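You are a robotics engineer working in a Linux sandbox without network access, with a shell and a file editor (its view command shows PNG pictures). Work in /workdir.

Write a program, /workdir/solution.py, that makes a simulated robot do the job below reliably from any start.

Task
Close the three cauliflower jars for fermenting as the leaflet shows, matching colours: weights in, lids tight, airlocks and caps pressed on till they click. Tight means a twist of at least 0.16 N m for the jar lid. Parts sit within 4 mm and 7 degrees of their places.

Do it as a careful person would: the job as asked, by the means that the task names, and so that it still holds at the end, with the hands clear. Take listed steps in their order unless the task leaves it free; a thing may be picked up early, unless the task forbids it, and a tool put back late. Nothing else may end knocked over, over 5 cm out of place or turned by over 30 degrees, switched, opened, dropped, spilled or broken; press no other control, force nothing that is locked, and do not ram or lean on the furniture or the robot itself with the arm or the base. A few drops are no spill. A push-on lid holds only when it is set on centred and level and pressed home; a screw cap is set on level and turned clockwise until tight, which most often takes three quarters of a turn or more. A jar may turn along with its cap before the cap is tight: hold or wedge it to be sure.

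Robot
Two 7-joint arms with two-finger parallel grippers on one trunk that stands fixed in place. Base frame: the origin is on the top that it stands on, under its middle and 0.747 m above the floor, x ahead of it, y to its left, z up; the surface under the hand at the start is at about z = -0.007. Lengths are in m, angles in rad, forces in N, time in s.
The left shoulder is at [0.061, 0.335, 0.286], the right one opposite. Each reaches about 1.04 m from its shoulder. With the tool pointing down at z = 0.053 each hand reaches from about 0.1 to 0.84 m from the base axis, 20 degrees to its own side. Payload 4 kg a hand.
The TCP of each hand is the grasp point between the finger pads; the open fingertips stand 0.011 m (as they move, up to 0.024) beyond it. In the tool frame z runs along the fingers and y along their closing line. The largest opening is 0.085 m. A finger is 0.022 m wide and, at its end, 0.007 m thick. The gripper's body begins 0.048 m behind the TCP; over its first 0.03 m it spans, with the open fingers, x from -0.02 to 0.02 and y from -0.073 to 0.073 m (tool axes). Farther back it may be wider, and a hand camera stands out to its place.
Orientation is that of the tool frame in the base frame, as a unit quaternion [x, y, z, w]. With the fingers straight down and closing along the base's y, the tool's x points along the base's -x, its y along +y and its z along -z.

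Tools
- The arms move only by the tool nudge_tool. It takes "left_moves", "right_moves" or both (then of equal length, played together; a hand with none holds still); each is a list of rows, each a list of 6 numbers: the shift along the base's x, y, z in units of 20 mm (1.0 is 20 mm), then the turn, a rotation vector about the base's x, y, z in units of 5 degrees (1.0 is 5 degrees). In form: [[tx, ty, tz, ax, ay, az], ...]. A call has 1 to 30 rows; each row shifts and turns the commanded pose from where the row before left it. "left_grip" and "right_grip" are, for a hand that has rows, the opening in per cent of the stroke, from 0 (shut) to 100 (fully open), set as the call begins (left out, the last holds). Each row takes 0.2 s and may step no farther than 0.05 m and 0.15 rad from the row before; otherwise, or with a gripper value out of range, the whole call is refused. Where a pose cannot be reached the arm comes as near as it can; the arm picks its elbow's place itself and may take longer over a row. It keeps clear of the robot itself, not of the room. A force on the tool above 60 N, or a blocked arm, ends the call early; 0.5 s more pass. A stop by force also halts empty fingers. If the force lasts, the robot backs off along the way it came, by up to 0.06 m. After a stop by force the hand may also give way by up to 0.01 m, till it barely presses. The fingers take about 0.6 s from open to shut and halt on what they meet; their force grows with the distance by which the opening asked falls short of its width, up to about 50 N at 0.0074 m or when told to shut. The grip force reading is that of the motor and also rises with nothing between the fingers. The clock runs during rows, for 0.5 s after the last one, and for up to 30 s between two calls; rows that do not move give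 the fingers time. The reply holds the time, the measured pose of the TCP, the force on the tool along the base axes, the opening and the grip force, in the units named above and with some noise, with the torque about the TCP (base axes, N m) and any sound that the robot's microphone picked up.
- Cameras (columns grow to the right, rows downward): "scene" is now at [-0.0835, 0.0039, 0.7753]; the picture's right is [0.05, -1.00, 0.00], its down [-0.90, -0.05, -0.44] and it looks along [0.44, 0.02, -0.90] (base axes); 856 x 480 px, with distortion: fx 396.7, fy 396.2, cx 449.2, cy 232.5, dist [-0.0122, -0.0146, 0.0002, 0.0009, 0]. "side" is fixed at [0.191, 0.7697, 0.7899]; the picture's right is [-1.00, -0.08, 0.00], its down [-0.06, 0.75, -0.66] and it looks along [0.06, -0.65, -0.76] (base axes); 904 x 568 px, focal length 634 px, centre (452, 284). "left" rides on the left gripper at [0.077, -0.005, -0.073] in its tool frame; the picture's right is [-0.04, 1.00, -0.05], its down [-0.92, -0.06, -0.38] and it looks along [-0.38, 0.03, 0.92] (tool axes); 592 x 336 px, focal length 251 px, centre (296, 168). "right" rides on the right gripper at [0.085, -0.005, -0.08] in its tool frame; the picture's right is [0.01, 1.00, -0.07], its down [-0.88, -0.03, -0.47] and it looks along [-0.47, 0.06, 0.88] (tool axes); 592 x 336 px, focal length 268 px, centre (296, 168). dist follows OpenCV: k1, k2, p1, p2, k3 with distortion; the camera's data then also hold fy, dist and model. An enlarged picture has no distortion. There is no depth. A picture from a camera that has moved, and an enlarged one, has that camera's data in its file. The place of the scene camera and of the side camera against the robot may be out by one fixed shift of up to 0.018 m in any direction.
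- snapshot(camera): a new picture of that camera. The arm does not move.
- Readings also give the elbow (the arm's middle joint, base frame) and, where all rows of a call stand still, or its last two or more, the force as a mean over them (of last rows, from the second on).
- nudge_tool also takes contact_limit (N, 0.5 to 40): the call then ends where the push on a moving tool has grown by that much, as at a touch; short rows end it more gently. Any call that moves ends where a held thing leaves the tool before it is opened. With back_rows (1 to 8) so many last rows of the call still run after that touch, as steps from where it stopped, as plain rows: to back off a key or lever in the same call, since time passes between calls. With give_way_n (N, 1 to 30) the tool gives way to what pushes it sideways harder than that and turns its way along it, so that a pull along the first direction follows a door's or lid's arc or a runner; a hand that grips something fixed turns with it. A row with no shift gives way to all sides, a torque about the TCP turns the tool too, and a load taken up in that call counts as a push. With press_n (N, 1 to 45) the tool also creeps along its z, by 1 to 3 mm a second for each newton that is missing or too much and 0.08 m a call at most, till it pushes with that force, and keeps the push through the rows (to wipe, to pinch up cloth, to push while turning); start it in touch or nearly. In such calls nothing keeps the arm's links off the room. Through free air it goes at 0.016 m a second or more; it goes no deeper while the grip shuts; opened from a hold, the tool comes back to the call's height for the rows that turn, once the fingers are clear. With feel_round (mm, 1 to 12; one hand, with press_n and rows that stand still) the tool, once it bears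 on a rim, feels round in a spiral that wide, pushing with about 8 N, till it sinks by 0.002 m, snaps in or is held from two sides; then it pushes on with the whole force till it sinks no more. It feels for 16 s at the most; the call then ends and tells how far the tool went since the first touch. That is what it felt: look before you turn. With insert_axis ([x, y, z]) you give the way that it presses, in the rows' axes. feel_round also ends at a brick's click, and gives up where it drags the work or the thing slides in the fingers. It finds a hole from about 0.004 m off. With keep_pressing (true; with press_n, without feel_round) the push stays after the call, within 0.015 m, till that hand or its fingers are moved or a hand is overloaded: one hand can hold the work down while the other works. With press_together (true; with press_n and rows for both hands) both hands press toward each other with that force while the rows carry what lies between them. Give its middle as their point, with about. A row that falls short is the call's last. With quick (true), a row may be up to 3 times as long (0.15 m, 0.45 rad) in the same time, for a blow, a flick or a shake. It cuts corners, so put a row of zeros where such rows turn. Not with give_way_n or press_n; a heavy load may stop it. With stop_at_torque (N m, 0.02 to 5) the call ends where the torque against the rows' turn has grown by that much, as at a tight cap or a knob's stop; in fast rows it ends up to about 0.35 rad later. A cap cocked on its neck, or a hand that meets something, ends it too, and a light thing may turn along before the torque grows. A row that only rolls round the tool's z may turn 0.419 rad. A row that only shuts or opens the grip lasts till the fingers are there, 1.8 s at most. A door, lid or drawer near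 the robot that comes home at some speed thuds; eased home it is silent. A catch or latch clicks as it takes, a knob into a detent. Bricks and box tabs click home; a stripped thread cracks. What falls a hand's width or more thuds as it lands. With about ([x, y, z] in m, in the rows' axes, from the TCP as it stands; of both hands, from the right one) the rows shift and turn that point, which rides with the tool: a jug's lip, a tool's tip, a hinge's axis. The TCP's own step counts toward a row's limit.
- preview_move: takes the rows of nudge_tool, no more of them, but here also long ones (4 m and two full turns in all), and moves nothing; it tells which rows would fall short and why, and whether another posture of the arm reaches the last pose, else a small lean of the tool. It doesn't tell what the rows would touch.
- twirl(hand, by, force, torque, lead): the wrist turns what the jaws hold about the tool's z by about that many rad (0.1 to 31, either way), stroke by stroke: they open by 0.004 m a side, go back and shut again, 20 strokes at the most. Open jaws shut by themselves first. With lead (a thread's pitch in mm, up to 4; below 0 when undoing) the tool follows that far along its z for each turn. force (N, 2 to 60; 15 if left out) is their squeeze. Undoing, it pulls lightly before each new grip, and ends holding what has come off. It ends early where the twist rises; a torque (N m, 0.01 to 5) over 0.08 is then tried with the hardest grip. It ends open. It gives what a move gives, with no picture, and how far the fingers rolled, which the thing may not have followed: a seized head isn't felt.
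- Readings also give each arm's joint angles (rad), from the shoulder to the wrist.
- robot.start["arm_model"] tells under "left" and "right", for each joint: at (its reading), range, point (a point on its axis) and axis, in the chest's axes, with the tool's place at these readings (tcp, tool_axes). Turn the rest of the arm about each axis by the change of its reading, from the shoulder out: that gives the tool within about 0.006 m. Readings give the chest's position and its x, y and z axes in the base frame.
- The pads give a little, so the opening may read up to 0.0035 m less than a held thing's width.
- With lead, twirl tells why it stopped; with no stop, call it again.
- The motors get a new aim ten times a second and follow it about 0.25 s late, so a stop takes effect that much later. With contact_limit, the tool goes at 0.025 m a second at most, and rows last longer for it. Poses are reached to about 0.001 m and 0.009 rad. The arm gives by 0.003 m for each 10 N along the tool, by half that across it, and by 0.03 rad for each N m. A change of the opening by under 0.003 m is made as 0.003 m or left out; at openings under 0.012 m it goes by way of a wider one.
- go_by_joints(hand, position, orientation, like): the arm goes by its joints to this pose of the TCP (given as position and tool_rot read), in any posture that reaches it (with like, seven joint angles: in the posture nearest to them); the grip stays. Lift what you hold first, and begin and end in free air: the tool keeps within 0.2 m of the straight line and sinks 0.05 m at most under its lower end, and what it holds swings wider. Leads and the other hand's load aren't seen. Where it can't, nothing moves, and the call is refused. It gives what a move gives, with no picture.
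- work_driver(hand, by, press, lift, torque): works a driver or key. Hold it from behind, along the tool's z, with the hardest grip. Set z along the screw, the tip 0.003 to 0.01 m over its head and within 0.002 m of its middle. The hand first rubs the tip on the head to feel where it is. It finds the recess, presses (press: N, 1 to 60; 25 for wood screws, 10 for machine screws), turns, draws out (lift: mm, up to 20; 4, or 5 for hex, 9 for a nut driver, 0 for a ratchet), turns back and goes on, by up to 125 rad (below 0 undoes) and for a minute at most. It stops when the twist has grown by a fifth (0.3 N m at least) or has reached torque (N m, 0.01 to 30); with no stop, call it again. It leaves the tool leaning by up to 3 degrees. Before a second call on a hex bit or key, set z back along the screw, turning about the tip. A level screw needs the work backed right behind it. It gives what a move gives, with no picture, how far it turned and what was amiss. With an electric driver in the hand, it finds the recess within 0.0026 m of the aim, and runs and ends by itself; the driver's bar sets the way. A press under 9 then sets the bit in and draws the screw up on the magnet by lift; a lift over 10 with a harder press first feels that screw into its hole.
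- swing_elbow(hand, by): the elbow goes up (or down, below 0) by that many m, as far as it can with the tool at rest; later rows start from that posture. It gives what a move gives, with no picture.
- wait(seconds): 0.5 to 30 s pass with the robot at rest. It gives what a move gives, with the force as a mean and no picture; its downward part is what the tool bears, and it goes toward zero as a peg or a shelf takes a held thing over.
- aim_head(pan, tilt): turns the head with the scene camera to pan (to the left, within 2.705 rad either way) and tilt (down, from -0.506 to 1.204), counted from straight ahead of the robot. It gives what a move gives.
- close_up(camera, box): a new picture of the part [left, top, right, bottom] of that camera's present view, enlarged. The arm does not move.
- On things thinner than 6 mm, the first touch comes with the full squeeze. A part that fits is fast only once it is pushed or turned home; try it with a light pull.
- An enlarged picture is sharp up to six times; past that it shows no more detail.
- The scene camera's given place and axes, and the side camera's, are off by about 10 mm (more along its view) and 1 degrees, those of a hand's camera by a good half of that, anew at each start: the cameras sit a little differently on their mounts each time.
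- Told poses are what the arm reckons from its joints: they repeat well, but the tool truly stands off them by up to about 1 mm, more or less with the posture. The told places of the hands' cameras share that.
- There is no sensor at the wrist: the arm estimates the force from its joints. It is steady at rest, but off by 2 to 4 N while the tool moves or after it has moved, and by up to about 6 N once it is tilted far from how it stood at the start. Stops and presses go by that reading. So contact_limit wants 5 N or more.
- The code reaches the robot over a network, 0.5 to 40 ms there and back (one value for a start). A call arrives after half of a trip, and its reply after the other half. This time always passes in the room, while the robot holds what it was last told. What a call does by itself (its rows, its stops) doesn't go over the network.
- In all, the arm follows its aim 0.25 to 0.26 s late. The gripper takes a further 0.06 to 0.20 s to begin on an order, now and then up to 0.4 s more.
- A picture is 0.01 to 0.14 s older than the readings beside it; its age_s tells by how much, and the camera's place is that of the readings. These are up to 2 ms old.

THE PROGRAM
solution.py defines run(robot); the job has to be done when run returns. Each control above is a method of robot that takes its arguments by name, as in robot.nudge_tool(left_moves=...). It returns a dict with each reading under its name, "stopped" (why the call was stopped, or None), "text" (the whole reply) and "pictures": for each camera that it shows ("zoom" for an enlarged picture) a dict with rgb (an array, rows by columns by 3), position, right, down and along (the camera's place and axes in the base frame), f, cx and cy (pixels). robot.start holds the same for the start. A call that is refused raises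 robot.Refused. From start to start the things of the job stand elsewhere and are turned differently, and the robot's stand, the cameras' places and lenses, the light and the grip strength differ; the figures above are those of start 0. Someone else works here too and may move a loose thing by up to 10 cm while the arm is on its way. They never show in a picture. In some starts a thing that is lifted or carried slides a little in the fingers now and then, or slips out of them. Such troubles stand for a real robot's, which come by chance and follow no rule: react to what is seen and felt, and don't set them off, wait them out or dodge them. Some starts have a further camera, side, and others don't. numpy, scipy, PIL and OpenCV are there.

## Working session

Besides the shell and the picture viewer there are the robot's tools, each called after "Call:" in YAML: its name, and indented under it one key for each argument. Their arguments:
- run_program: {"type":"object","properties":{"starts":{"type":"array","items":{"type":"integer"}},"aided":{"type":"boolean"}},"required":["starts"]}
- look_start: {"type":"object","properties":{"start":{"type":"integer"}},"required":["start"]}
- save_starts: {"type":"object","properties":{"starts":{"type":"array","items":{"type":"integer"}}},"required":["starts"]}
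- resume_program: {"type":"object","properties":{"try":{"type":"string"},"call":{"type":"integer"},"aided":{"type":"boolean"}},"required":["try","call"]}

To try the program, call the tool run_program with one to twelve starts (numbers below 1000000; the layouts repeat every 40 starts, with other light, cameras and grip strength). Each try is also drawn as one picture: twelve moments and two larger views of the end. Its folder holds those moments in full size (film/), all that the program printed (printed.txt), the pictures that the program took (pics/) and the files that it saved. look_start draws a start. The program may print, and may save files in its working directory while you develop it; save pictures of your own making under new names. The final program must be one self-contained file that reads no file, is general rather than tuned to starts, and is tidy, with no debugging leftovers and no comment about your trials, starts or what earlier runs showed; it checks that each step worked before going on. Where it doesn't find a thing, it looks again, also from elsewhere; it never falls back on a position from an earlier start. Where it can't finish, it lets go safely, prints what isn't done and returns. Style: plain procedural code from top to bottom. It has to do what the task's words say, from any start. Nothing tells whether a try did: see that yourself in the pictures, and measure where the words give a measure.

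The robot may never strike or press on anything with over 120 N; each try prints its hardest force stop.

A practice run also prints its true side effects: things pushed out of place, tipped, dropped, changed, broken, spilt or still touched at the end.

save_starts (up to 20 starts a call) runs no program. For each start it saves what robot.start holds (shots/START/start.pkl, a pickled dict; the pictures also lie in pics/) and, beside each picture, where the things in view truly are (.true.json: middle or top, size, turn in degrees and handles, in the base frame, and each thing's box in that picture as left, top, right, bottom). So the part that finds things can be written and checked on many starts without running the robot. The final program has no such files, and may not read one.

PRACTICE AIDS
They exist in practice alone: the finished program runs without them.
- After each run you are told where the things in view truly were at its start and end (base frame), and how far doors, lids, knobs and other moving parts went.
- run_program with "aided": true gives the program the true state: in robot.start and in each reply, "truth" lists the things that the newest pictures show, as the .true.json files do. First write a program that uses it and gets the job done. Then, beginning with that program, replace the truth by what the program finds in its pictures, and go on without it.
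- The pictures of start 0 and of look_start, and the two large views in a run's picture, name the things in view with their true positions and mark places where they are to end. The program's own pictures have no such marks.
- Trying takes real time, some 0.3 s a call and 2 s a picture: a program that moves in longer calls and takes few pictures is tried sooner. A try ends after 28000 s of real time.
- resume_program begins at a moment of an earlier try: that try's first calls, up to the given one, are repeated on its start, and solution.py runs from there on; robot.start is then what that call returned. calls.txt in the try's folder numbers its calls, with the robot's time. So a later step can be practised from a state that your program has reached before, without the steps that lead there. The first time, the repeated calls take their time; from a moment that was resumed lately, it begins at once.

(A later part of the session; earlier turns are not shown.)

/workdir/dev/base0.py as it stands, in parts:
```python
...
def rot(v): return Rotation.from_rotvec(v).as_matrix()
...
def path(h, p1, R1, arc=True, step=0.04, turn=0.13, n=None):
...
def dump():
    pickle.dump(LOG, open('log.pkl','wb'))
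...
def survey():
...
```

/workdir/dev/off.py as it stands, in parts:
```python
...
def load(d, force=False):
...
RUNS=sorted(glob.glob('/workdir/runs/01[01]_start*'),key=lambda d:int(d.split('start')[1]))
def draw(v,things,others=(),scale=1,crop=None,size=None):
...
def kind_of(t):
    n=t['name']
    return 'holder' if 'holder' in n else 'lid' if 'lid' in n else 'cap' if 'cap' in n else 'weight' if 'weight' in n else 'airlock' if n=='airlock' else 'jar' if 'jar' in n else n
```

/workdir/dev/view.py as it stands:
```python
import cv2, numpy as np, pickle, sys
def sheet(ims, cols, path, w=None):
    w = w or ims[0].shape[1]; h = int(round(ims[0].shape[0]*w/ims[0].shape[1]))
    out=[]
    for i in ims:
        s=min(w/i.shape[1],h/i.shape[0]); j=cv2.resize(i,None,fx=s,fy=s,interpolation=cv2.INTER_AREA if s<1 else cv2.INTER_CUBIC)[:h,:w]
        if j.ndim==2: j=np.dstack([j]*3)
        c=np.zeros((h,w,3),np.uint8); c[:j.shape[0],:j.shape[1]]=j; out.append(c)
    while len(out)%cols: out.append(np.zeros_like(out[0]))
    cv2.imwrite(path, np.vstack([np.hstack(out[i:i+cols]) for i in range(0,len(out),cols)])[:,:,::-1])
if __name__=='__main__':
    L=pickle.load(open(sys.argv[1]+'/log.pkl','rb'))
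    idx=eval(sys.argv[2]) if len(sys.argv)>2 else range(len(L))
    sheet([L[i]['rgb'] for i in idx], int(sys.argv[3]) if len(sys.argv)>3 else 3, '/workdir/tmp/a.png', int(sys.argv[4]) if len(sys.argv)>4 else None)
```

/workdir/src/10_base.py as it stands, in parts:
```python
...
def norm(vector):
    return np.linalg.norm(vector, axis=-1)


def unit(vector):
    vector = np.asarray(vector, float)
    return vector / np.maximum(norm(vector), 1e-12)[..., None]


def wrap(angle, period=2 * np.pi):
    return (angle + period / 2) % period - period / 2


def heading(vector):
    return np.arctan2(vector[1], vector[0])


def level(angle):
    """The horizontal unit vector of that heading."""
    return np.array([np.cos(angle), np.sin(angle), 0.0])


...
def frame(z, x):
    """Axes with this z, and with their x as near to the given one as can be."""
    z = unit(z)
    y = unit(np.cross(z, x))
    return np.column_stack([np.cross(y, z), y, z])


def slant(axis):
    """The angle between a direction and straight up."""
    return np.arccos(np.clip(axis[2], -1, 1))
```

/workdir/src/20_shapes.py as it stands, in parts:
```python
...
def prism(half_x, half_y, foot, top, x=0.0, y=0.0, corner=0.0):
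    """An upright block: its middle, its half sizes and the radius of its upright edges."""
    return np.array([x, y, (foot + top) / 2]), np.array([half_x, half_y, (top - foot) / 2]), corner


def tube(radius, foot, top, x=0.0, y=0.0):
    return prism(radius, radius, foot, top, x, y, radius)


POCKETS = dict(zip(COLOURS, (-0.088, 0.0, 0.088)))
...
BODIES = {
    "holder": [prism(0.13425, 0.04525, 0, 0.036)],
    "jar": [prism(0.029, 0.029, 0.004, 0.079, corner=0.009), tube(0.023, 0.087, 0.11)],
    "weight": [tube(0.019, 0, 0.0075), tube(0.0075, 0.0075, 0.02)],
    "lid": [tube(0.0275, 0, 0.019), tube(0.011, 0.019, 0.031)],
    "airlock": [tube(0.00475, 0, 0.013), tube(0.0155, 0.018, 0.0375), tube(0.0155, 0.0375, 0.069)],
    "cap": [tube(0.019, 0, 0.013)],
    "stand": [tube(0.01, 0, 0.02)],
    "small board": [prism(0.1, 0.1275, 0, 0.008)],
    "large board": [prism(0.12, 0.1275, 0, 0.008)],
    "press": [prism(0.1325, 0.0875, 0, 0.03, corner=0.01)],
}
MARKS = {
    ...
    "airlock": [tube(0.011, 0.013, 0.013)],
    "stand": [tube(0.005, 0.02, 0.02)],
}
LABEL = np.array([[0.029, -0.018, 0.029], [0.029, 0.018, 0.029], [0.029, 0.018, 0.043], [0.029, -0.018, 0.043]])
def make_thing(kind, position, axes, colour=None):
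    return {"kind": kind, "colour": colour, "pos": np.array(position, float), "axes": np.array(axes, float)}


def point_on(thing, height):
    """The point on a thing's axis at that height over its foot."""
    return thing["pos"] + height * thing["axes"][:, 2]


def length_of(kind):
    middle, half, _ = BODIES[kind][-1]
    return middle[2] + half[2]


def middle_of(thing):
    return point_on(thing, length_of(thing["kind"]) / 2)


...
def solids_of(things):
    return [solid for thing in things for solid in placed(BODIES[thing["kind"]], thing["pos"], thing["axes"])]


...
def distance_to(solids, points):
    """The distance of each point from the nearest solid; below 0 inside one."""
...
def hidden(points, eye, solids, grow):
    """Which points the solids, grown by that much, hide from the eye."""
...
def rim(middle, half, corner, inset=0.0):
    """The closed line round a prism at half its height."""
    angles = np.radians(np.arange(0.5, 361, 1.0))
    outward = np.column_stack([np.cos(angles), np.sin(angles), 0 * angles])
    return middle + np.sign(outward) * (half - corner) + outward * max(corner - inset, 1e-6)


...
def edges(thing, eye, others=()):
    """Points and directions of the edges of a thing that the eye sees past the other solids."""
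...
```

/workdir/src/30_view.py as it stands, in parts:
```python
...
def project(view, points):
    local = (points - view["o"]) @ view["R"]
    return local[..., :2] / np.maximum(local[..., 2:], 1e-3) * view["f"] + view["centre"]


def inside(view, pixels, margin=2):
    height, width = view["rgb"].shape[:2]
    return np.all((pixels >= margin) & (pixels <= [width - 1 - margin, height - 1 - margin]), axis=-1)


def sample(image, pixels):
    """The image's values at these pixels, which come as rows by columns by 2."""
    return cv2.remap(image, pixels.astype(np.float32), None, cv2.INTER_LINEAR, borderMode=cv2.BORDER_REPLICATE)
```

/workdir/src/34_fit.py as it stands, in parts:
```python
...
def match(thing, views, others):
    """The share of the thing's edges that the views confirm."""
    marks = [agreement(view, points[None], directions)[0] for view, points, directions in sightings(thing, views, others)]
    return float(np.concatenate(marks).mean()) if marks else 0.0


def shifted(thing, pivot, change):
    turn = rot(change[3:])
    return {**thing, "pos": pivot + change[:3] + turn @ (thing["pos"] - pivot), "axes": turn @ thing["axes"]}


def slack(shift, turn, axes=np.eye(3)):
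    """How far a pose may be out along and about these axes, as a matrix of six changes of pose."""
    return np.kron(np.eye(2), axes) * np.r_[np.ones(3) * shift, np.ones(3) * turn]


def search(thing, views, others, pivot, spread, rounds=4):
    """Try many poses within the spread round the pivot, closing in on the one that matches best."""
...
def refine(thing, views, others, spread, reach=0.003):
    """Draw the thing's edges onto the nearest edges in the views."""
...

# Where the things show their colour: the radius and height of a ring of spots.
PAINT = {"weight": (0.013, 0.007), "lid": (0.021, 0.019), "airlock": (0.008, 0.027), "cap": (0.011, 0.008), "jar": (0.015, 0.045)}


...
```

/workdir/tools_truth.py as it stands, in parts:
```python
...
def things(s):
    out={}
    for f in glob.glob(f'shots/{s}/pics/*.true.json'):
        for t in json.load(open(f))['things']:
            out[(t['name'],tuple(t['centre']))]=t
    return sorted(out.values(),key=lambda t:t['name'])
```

View /workdir/tmp/a.png

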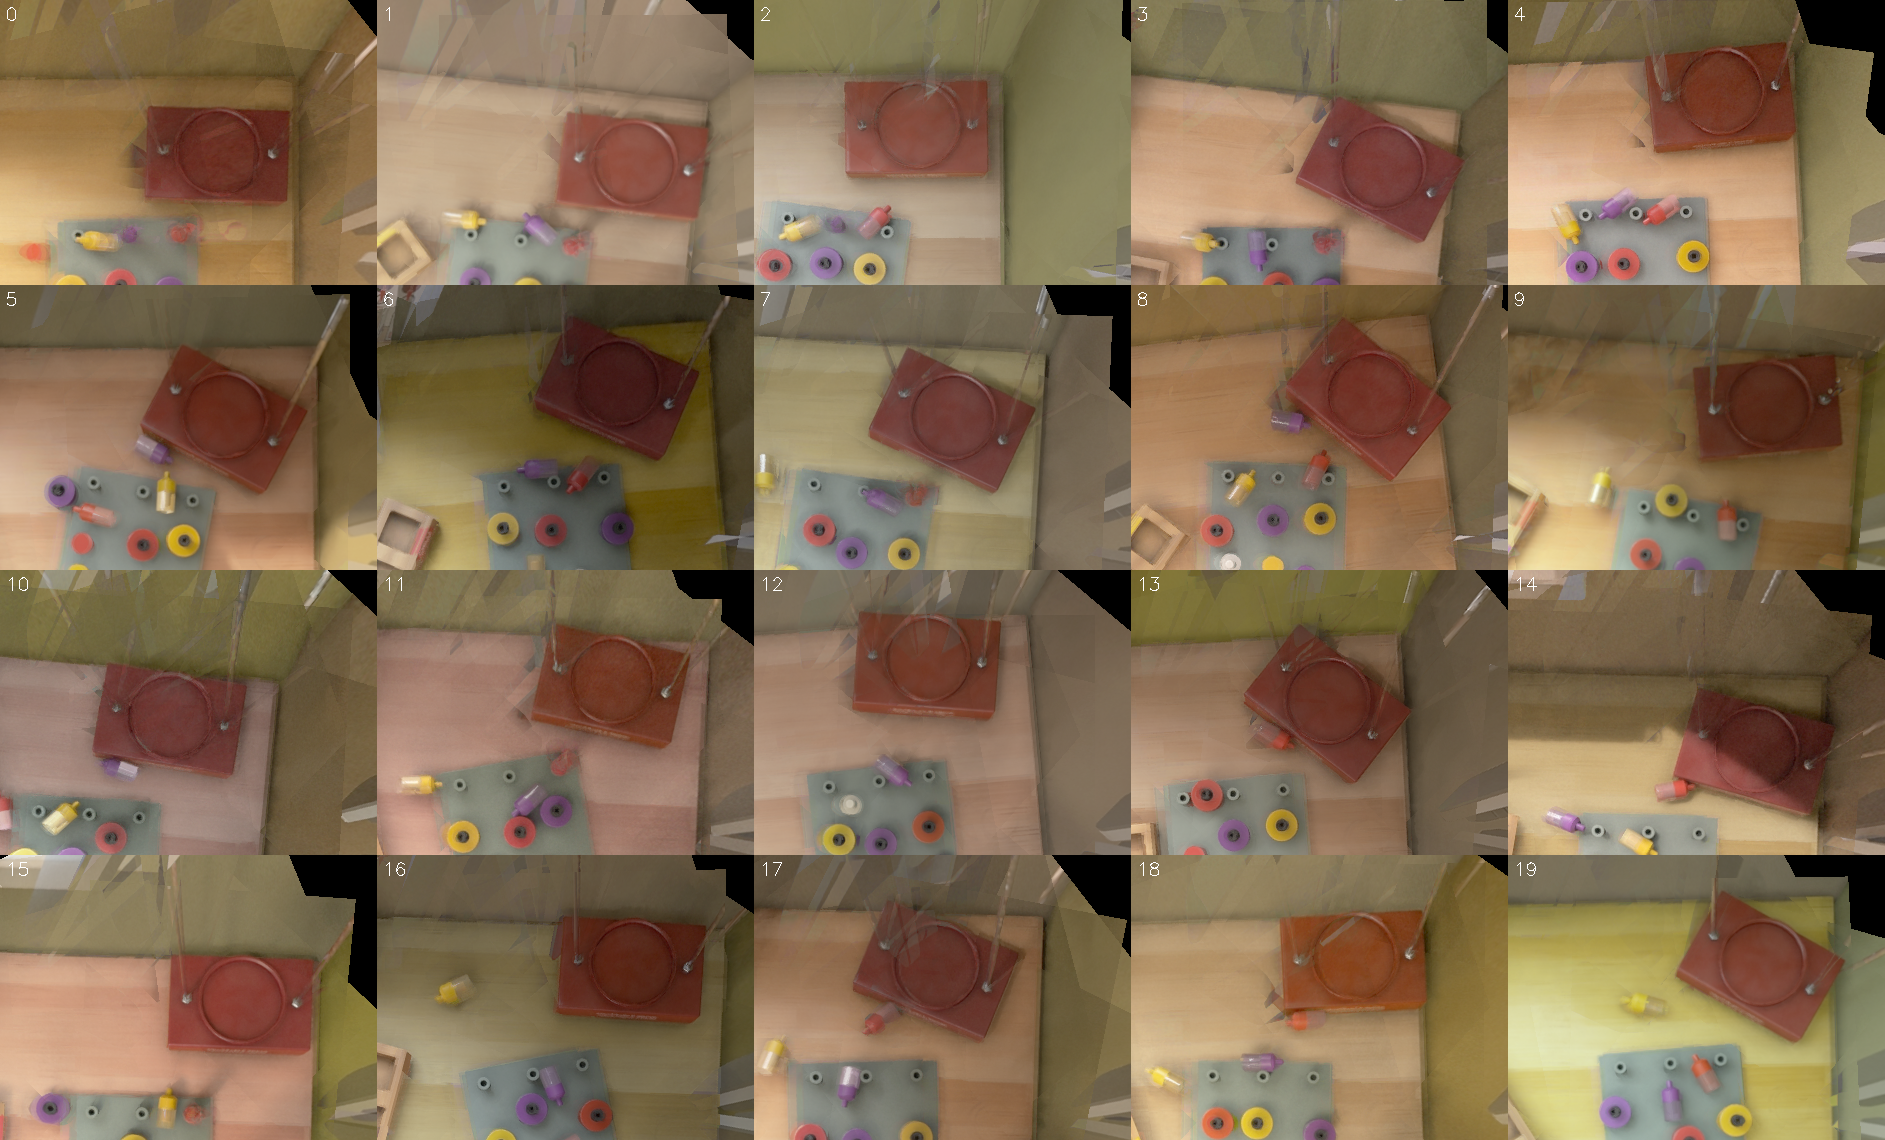

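```bash
cd /workdir; python3 - <<'EOF'
s=open('src/20_shapes.py').read()
s=s.replace('''    "stand": [tube(0.01, 0, 0.02)],
    "small board": [prism(0.1, 0.1275, 0, 0.008)],
    "large board": [prism(0.12, 0.1275, 0, 0.008)],
    "press": [prism(0.1325, 0.0875, 0, 0.03, corner=0.01)],
''','''    "plain board": [prism(0.1, 0.127, 0, 0.008)],
    "board with stands": [tube(0.011, 0.008, 0.028, x, 0.0995) for x in POCKETS.values()] + [prism(0.123, 0.127, 0, 0.008)],
    "press": [tube(0.004, 0.027, 0.25, x) for x in (-0.097, 0.097)] + [prism(0.125, 0.081, 0, 0.027, corner=0.004)],
''').replace('''    "stand": [tube(0.005, 0.02, 0.02)],
''','''    "board with stands": [tube(0.006, 0.028, 0.028, x, 0.0995) for x in POCKETS.values()],
    "press": [tube(0.075, 0.027, 0.027)],
''')
open('src/20_shapes.py','w').write(s)
s=open('src/34_fit.py').read()
s=s[:s.index('\n\n# Where the things show their colour')]
open('src/34_fit.py','w').write(s)
EOF
cat > src/35_colour.py <<'EOF'


# ---------------------------------------------------------------- colours

HUES = {"yellow": (47, 20, 0.42), "purple": (300, 40, 0.18), "red": (4, 20, 0.42)}  # middle, range, least saturation
PAINT = {"weight": (0.013, 0.007), "lid": (0.021, 0.012), "airlock": (0.007, 0.027), "cap": (0.011, 0.007)}


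def hsv(shades):
    """Hue in degrees and saturation of an array of RGB shades."""
    flat = cv2.cvtColor(np.asarray(shades, np.float32).reshape(1, -1, 3), cv2.COLOR_RGB2HSV)
    return np.moveaxis(flat.reshape(np.shape(shades)), -1, 0)[:2]


def looks(colour, shades):
    """Whether the shades are of that colour; no colour stands for white."""
    hue, saturation = hsv(shades)
    if colour is None:
        return saturation < 0.32
    middle, scope, least = HUES[colour]
    return (np.abs(wrap(hue - middle, 360)) < scope) & (saturation > least)


def shade_of(thing, views, others):
    """The shade of a part's body, or of a jar's labels."""
    if thing["kind"] == "jar":
        label = np.array([[0.0295, y, z] for y in np.linspace(-0.016, 0.016, 7) for z in (0.031, 0.036, 0.041)])
        spots, others = np.vstack([label @ rot(UP * k * np.pi / 2) for k in range(4)]), others + solids_of([thing])
    else:
        radius, height = PAINT[thing["kind"]]
        spots = np.array([radius * level(k * np.pi / 6) + height * UP for k in range(12)])
    points, shades = thing["pos"] + spots @ thing["axes"].T, [np.ones((1, 3))]
    for view in views:
        pixels = project(view, points)
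        shown = inside(view, pixels) & ~hidden(points, view["o"], others + view["cover"], 0.0)
        if thing["kind"] == "jar":
            shown &= (unit(view["o"] - points) @ thing["axes"] * np.round(spots / 0.04) * [1, 1, 0]).sum(1) > 0.15
        shades.append(sample(view["rgb"], pixels[None])[0][shown] + 1.0)
    shades = np.vstack(shades)
    return np.median(shades / shades.max(1, keepdims=True), axis=0)
EOF
cat > src/36_find.py <<'EOF'


# ---------------------------------------------------------------- finding the things

CELL, CELLS = 0.002, (370, 700)  # the plan of the table
PLAN = np.moveaxis(np.indices(CELLS), 0, -1) * CELL + [0.02, -0.7]
ENOUGH = {"holder": 0.55, "jar": 0.33, "weight": 0.42, "lid": 0.55, "airlock": 0.36, "cap": 0.55}  # the least match


def plan_of(views, height, measure):
    """The mean over the views of a measure of the level plane at that height; what lies in it stays sharp."""
    total, count = np.zeros(CELLS + (3,), np.float32), np.full(CELLS, 0.5, np.float32)
    for view in views:
        if "worth" not in view:
            rows, columns = view["rgb"].shape[:2]
            flat = (np.dstack(np.meshgrid(range(2, columns, 4), range(2, rows, 4))) - view["centre"]) / view["f"]
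            rays = np.dstack([flat, np.ones(flat.shape[:2])]) @ view["R"].T
            steep = np.clip(-4 * unit(rays)[..., 2] - 2.4, 0, 1).astype(np.float32)
            steep.flat[hidden(view["o"] + 0.3 * rays.reshape(-1, 3), view["o"], view["cover"], 0.002)] = 0
            view["worth"] = cv2.resize(steep, (columns, rows))
        low = np.clip((view["o"][:2] - 0.45 - PLAN[0, 0]) / CELL, 0, np.array(CELLS) - 8).astype(int)
        high = np.clip((view["o"][:2] + 0.45 - PLAN[0, 0]) / CELL, low + 8, CELLS).astype(int)
        lens = np.column_stack([[view["f"], 0, 0], [0, view["f"], 0], [*view["centre"], 1]])
        warp = lens @ view["R"].T @ np.column_stack([[0, CELL, 0], [CELL, 0, 0], [*PLAN[tuple(low)], height] - view["o"]])
        tones, worth = (cv2.warpPerspective(image, warp, (high - low)[::-1], borderMode=border,
                                            flags=cv2.INTER_LINEAR | cv2.WARP_INVERSE_MAP)
                        for image, border in ((view["tones"], cv2.BORDER_REPLICATE), (view["worth"], 0)))
        values = measure(tones)
        total[low[0]:high[0], low[1]:high[1], :values.shape[2]] += values * worth[..., None]
        count[low[0]:high[0], low[1]:high[1]] += worth
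    return total / count[..., None]


def free_cells(things, margin):
    """The cells of the plan that lie farther than the margin from these things; the boards don't count."""
    taken = np.zeros(CELLS, np.uint8)
    for middle, axes, half, corner in solids_of(things):
        if half[2] > 0.0045 or half[0] < 0.05:
            hull = np.vstack([rim(end * half[2] * UP, half, corner) for end in (-1, 1)]) @ axes.T + middle
            cv2.fillConvexPoly(taken, cv2.convexHull(((hull[:, :2] - PLAN[0, 0]) / CELL + 0.5).astype(np.int32)[:, ::-1]), 1)
    return cv2.distanceTransform(1 - taken, cv2.DIST_L2, 5) * CELL > margin


def peaks(marks, count):
    """The cells of the highest peaks."""
    cells = np.argwhere((marks > 0) & (marks == cv2.dilate(marks, np.ones((15, 15)))))
    return sorted(map(tuple, cells), key=lambda cell: -marks[cell])[:count]


def resting(kind, place, height, axes):
    """A thing with its middle over that place, at that height over the table."""
    return make_thing(kind, [*place, state["table"] + height] - axes[:, 2] * length_of(kind) / 2, axes)


def sweep(kind, poses, survey, allowed, count):
    """Slide a thing's outline over the plan in each pose (height, axes); give it at its best places."""
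    best, which = np.zeros(CELLS, np.float32), np.zeros(CELLS, int)
    for index, pose in enumerate(poses):
        points, directions = edges(resting(kind, (0, 0), *pose), 5 * UP)
        pick = np.flatnonzero((np.abs(directions[:, 2]) < 0.7) & (points[:, 2] < 0.15))
        pick = pick[::1 + len(pick) // 120]
        marks = np.zeros(CELLS, np.float32)
        for point, (x, y) in zip(points[pick], unit(directions[pick, :2]).tolist()):
            layer = round(point[2] / 0.004)
            if layer not in survey:
                fields = np.moveaxis(plan_of(survey["views"], layer * 0.004, edge_field), 2, 0)[:2]
                survey[layer] = [np.pad(field, 100) for field in fields]
            row, column = np.round(point[:2] / CELL).astype(int) + 100
            for field, share in zip(survey[layer], (x * x - y * y, -2 * x * y)):
                cv2.scaleAdd(field[row:row + CELLS[0], column:column + CELLS[1]], share / len(pick), marks, marks)
        which[marks > best] = index
        best = np.maximum(best, marks)
    return [resting(kind, PLAN[cell], *poses[which[cell]]) for cell in peaks(best * allowed, count)]


def turned(height, period, step):
    """Upright poses at that height, turned in steps through the period (both in degrees)."""
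    return [(height, rot(UP * angle)) for angle in np.radians(np.arange(0, period, step))]


def guess_airlocks(survey, allowed, others):
    """Airlocks at the blots of their colours, each standing or lying as it matches best."""
    tones = plan_of(survey["views"], state["table"] + 0.026, lambda tones: tones - 2.5) + 2.5
    tint = tones - tones.mean(2, keepdims=True)
    blots = cv2.GaussianBlur(tint, (0, 0), 3.5) - cv2.GaussianBlur(tint, (0, 0), 12)
    shades = np.maximum(np.exp(cv2.GaussianBlur(2 * tones - tint, (0, 0), 2)) - 25, 1)
    lying = [(height, frame(level(k * np.pi / 12), UP)) for height in (0.0155, 0.025) for k in range(24)]
    guesses = []
    for colour, way in zip(COLOURS, ([1, 1, -2], [1, -3, 2], [2, -1, -1])):
        for cell in peaks(np.float32(blots @ way * allowed * looks(colour, shades)), 3):
            views = sorted(survey["views"], key=lambda view: norm(view["o"][:2] - PLAN[cell]))[:7]
            trials = [resting("airlock", PLAN[cell] + 0.008 * axes[:2, 2], height, axes) for height, axes in lying]
            guesses += sorted(trials, key=lambda trial: -match(trial, views, others))[:2]
    return guesses + sweep("airlock", [(0.0495, np.eye(3))], survey, allowed, 3)


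def fit_loose(guess, views, others):
    """Fit a thing that lies on the table somewhere about the guess."""
    if guess["kind"] == "jar":
        guess = search(guess, views, others, point_on(guess, 0.1), slack(0.002, [0.1, 0.1, 0.2]), 5)
    elif guess["kind"] == "airlock":
        guess = search(guess, views, others, middle_of(guess), slack(0.004, [0.15, 0.1, 0], guess["axes"]))
    return refine(guess, views, others, slack(0.005, 0.15))


def find(kind, colours, survey, known):
    """The loose things of that kind and these colours that the survey shows besides the known things."""
    others, half = solids_of(known), length_of(kind) / 2
    if kind == "airlock":
        guesses = guess_airlocks(survey, free_cells([thing for thing in known if "board" not in thing["kind"]], 0.004), others)
    else:
        poses = [pose for floor in (0, 0.008) for pose in turned(floor + half, 90, 10 if kind == "jar" else 90)]
        guesses = sweep(kind, poses, survey, free_cells(known, 0.01), len(colours) + (5 if kind == "cap" else 2))
    fits = [fit_loose(guess, survey["views"], others) for guess in guesses]
    found, wanted = [], list(colours)
    for thing in sorted(fits, key=lambda thing: -thing["match"]):
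        if thing["match"] > ENOUGH[kind] and distance_to(solids_of(found), middle_of(thing)) > 0.01:
            shade = shade_of(thing, survey["views"], others + solids_of(found))
            for colour in [colour for colour in wanted if looks(colour, shade)][:1]:
                found.append({**thing, "colour": colour, "shade": shade})
                wanted.remove(colour)
    return found


def find_fixture(kind, period, survey, known):
    """A large thing that stands flat on the table."""
    guess = sweep(kind, turned(length_of(kind) / 2, period, 2), survey, free_cells(known, 0.0) | ("board" in kind), 3)
    guess = [thing for thing in guess if all(norm(thing["pos"] - other["pos"]) > 0.1 for other in known if "board" in other["kind"])]
    return [refine(thing, survey["views"], solids_of(known), slack([0.01, 0.01, 0], [0, 0, 0.1]), 0.004) for thing in guess[:1]]


def find_holder(survey):
    """The holder, with its tags on the right side."""
    poses = [pose for height in (0.01, 0.018, 0.026) for pose in turned(height, 180, 2)]
    fits = [refine(shifted(guess, guess["pos"], np.r_[np.zeros(5), turn]), survey["views"], [], slack(0.01, [0, 0, 0.1]), 0.004)
            for guess in sweep("holder", poses, survey, True, 1) for turn in (0, np.pi)]
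    return [thing for thing in sorted(fits, key=lambda thing: -thing["match"])[:1] if thing["match"] > ENOUGH["holder"]]
EOF
cat > dev/t4.py <<'EOF'
exec(open('/workdir/dev/off.py').read())
cv2.setNumThreads(1)
for d in RUNS[int(sys.argv[1])::2]:
    V,cloud,T=load(d); sv={'views':V}; state['table']=-0.005; t0=time.time()
    known=find_holder(sv); state['table']=known[0]['pos'][2]
    for kind in ('lid','jar','cap','weight'): known+=find(kind,COLOURS if kind!='weight' else [None]*3,sv,known)
    for kind,per in (('board with stands',360),('plain board',180),('press',180)): known+=find_fixture(kind,per,sv,known)
    t1=time.time()
    known+=find('airlock',COLOURS,sv,known)
    pickle.dump((known,T,t1-t0,time.time()-t1),open(d+'/found.pkl','wb'))
EOF
cat > dev/t5.py <<'EOF'
exec(open('/workdir/dev/off.py').read())
np.set_printoptions(precision=2)
R=[]
for d in RUNS:
    known,T,t1,t2=pickle.load(open(d+'/found.pkl','rb'))
    for x in T:
        if kind_of(x) not in BODIES: continue
        c=[(norm(np.array(x['centre'])-middle_of(t)),t) for t in known if kind_of(x)==t['kind']]
        e,t=min(c,key=lambda a:a[0]) if c else (1,None)
        if e>0.005: print('MISS',d,x['name'],x['centre'],x['tilt'],round(e,3))
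        else:
            R.append((d,t,e,x))
            if t['kind']=='jar' and {'tur':'yellow','bee':'purple','chi':'red'}[x['name'][:3]]!=t['colour']: print('COLOUR',d)
    R+=[(d,t,0,None) for t in known if t['kind'] not in ENOUGH]
print('time',t1,t2)
for kind in BODIES:
    G=[r for r in R if r[1]['kind']==kind]
    print(kind,len(G),'match',np.sort([r[1]['match'] for r in G])[[0,1,2,3,len(G)//2,-1]])
    if G[0][3] is None: continue
    E=np.array([middle_of(r[1])-r[3]['centre'] for r in G])*1000
    print('   err',E.mean(0),E.std(0),np.abs(E).max(0),'tilt err',np.sort([abs(np.degrees(slant(r[1]['axes'][:,2]))-r[3]['tilt']) for r in G])[[len(G)//2,-5,-2,-1]])
    if kind in('jar','airlock'):
      for c in COLOURS:
        H=np.array([hsv(r[1]['shade']) for r in G if r[1]['colour']==c]); H[:,0]=wrap(H[:,0],360)
        print('   ',c,len(H),'hue/sat',H.min(0),H.max(0))
    if kind=='jar': print('  yaw',np.sort([abs(wrap(np.degrees(heading(r[1]['axes'][:,0]))-r[3]['yaw'],90)) for r in G])[-12:])
EOF
export OMP_NUM_THREADS=1 OPENBLAS_NUM_THREADS=1; time (python3 dev/t4.py 0 & python3 dev/t4.py 1; wait); python3 dev/t5.py
```

```text
MISS /workdir/runs/010_start0 turmeric cauliflower jar [0.307, 0.341, 0.056] 0 0.136
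MISS /workdir/runs/010_start0 beet cauliflower jar [0.334, 0.256, 0.056] 0 0.207
MISS /workdir/runs/011_start1 beet cauliflower jar [0.369, 0.287, 0.058] 0 0.096
MISS /workdir/runs/011_start1 airlock [0.416, -0.196, 0.018] 90 0.127
MISS /workdir/runs/010_start2 airlock [0.414, -0.253, 0.014] 90 0.072
MISS /workdir/runs/011_start3 airlock [0.376, -0.163, 0.016] 108 0.214
MISS /workdir/runs/011_start3 airlock [0.358, -0.262, 0.014] 90 0.117
MISS /workdir/runs/011_start7 turmeric cauliflower jar [0.44, 0.461, 0.06] 0 0.194
MISS /workdir/runs/011_start7 chilli cauliflower jar [0.412, 0.375, 0.06] 0 0.106
MISS /workdir/runs/011_start7 airlock [0.421, -0.262, 0.026] 100 0.062
MISS /workdir/runs/011_start8 beet cauliflower jar [0.328, 0.39, 0.055] 0 0.096
MISS /workdir/runs/010_start9 beet cauliflower jar [0.395, 0.154, 0.057] 0 0.093
MISS /workdir/runs/010_start9 airlock [0.449, -0.202, 0.009] 90 0.202
MISS /workdir/runs/010_start10 beet cauliflower jar [0.35, 0.407, 0.054] 0 0.09
MISS /workdir/runs/010_start10 pickle weight [0.201, 0.459, 0.006] 19 0.108
MISS /workdir/runs/010_start10 airlock [0.37, -0.153, 0.014] 90 0.109
MISS /workdir/runs/010_start10 airlock [0.455, -0.246, 0.006] 90 0.214
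MISS /workdir/runs/011_start11 beet cauliflower jar [0.435, 0.276, 0.058] 0 0.084
MISS /workdir/runs/011_start11 airlock [0.393, -0.304, 0.019] 90 0.085
MISS /workdir/runs/011_start12 airlock [0.252, -0.194, 0.022] 90 0.114
MISS /workdir/runs/011_start12 airlock [0.444, -0.288, 0.022] 90 0.195
MISS /workdir/runs/010_start13 airlock [0.51, -0.298, 0.009] 90 0.343
MISS /workdir/runs/010_start14 airlock [0.358, -0.143, 0.017] 99 0.135
MISS /workdir/runs/011_start15 beet cauliflower jar [0.307, 0.206, 0.054] 0 0.102
MISS /workdir/runs/011_start17 beet cauliflower jar [0.438, 0.253, 0.055] 0 0.111
MISS /workdir/runs/011_start18 beet cauliflower jar [0.378, 0.221, 0.061] 0 0.126
MISS /workdir/runs/011_start18 airlock [0.437, -0.272, 0.022] 90 0.106
MISS /workdir/runs/010_start19 beet cauliflower jar [0.413, 0.154, 0.059] 0 0.167
time 10.619876861572266 8.78910756111145
holder 20 match [0.8  0.81 0.81 0.81 0.84 0.88]
   err [ 0.2   0.11 -0.75] [0.53 0.59 0.5 ] [1.13 1.06 1.67] tilt err [0. 0. 0. 0.]
jar 47 match [0.4  0.45 0.46 0.48 0.57 0.69]
   err [-0.11  0.09  0.51] [0.99 1.04 0.89] [3.1 3.4 3.2] tilt err [0.53 2.58 3.1  3.62]
    yellow 18 hue/sat [31.98  0.55] [48.21  0.79]
    purple 10 hue/sat [-78.88   0.2 ] [-25.97   0.27]
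    red 19 hue/sat [1.79 0.44] [22.59  0.69]
  yaw [1.03 1.1  1.15 1.62 1.73 2.05 2.3  2.35 3.71 3.9  6.63 7.21]
weight 59 match [0.56 0.57 0.61 0.62 0.74 0.83]
   err [0.32 0.16 0.15] [0.74 0.83 0.63] [2.36 2.82 1.6 ] tilt err [2.3  4.41 6.73 8.42]
lid 60 match [0.77 0.81 0.81 0.82 0.87 0.92]
   err [ 0.02 -0.04 -0.72] [0.6  0.54 0.91] [1.49 1.29 2.8 ] tilt err [2.08 4.54 5.46 5.74]
airlock 46 match [0.38 0.38 0.41 0.43 0.52 0.71]
   err [ 0.05  0.06 -0.34] [0.7  0.64 0.8 ] [1.62 1.19 2.18] tilt err [1.06 2.47 2.76 2.83]
    yellow 15 hue/sat [37.99  0.64] [51.6   0.91]
    purple 13 hue/sat [-77.02   0.21] [-27.53   0.54]
    red 18 hue/sat [1.76 0.54] [11.96  0.86]
cap 60 match [0.74 0.75 0.79 0.79 0.88 0.94]
   err [ 0.14  0.19 -0.9 ] [0.63 0.76 0.81] [1.65 1.97 2.96] tilt err [ 2.77  7.6  10.84 11.05]
plain board 19 match [0.54 0.72 0.75 0.77 0.82 0.95]
board with stands 20 match [0.26 0.32 0.36 0.37 0.53 0.6 ]
press 20 match [0.53 0.54 0.55 0.55 0.6  0.68]
real	3m28.224s
user	6m47.257s
sys	0m0.453s
```

```bash
cd /workdir; cat > dev/t6.py <<'EOF'
exec(open('/workdir/dev/off.py').read())
np.set_printoptions(precision=2)
ims=[]
for d in RUNS[int(sys.argv[1])::2]:
    known,T,t1,t2=pickle.load(open(d+'/found.pkl','rb'))
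    miss=[x for x in T if kind_of(x)=='airlock' and min(norm(np.array(x['centre'])-middle_of(t)) for t in known)>0.005]
    if not miss: continue
    V,cloud,T=load(d); sv={'views':V}; state['table']=known[0]['pos'][2]
    known=[k for k in known if k['kind']!='airlock']; O=solids_of(known)
    G=guess_airlocks(sv,free_cells([thing for thing in known if "board" not in thing["kind"]], 0.004),O)
    for x in miss:
        g=[k for k in G if norm(middle_of(k)-x['centre'])<0.03]
        f=sorted([fit_loose(k,V,O) for k in g],key=lambda t:-t['match'])
        print(d[-7:],x['centre'],len(G),[(round(t['match'],2),round(1000*norm(middle_of(t)-x['centre'])),hsv(shade_of(t,V,O))) for t in f])
        vs=sorted([v for v in V if inside(v,project(v,np.array(x['centre'])),20)],key=lambda v:norm(v['o']-x['centre']))[:3]
        ims+=[draw(v,f[:1],O,crop=x['centre'],size=0.12) for v in vs]
pickle.dump(ims,open('tmp/ims%s.pkl'%sys.argv[1],'wb'))
EOF
cat > dev/join.py <<'EOF'
import pickle,sys; sys.path.insert(0,'dev')
from view import sheet
ims=pickle.load(open('tmp/ims0.pkl','rb'))+pickle.load(open('tmp/ims1.pkl','rb'))
sheet(ims,int(sys.argv[1]),'tmp/a.png',int(sys.argv[2]))
EOF
export OMP_NUM_THREADS=1 OPENBLAS_NUM_THREADS=1; time (python3 dev/t6.py 0 & python3 dev/t6.py 1; wait); python3 dev/join.py 9 200
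```

```text
_start2 [0.414, -0.253, 0.014] 21 [(0.18, 19, array([2.09, 0.64], dtype=float32)), (0.17, 21, array([355.73,   0.3 ], dtype=float32)), (0.12, 31, array([337.15,   0.13], dtype=float32)), (0.1, 8, array([1.82, 0.66], dtype=float32))]
start10 [0.37, -0.153, 0.014] 19 [(0.34, 13, array([43.49,  0.84], dtype=float32)), (0.14, 8, array([44.13,  0.75], dtype=float32))]
start10 [0.455, -0.246, 0.006] 19 [(0.19, 9, array([296.34,   0.41], dtype=float32)), (0.19, 8, array([296.34,   0.4 ], dtype=float32))]
start12 [0.252, -0.194, 0.022] 17 [(0.2, 7, array([48.92,  0.81], dtype=float32)), (0.2, 11, array([48.57,  0.79], dtype=float32))]
start12 [0.444, -0.288, 0.022] 17 [(0.22, 8, array([307.37,   0.42], dtype=float32)), (0.18, 8, array([308.46,   0.37], dtype=float32))]
start14 [0.358, -0.143, 0.017] 19 [(0.18, 8, array([297.94,   0.47], dtype=float32)), (0.14, 8, array([297.9 ,   0.49], dtype=float32))]
start18 [0.437, -0.272, 0.022] 17 [(0.25, 7, array([327.84,   0.31], dtype=float32)), (0.17, 8, array([319.97,   0.4 ], dtype=float32))]
_start1 [0.416, -0.196, 0.018] 17 [(0.16, 9, array([42.86,  0.73], dtype=float32)), (0.16, 9, array([41.14,  0.72], dtype=float32))]
_start3 [0.376, -0.163, 0.016] 21 [(0.19, 7, array([40.72,  0.77], dtype=float32)), (0.16, 18, array([39.32,  0.7 ], dtype=float32))]
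_start3 [0.358, -0.262, 0.014] 21 [(0.15, 7, array([282.04,   0.51], dtype=float32)), (0.14, 8, array([282.33,   0.51], dtype=float32))]
_start7 [0.421, -0.262, 0.026] 21 [(0.21, 6, array([288.28,   0.42], dtype=float32)), (0.21, 6, array([288.24,   0.41], dtype=float32))]
_start9 [0.449, -0.202, 0.009] 17 [(0.36, 1, array([51.79,  0.73], dtype=float32)), (0.36, 1, array([51.79,  0.73], dtype=float32))]
start11 [0.393, -0.304, 0.019] 17 [(0.18, 9, array([305.88,   0.44], dtype=float32)), (0.1, 22, array([307.27,   0.43], dtype=float32))]
start13 [0.51, -0.298, 0.009] 19 [(0.13, 21, array([6.95, 0.85], dtype=float32)), (0.12, 22, array([6.  , 0.84], dtype=float32))]
real	0m29.883s
user	0m57.303s
sys	0m0.200s
```

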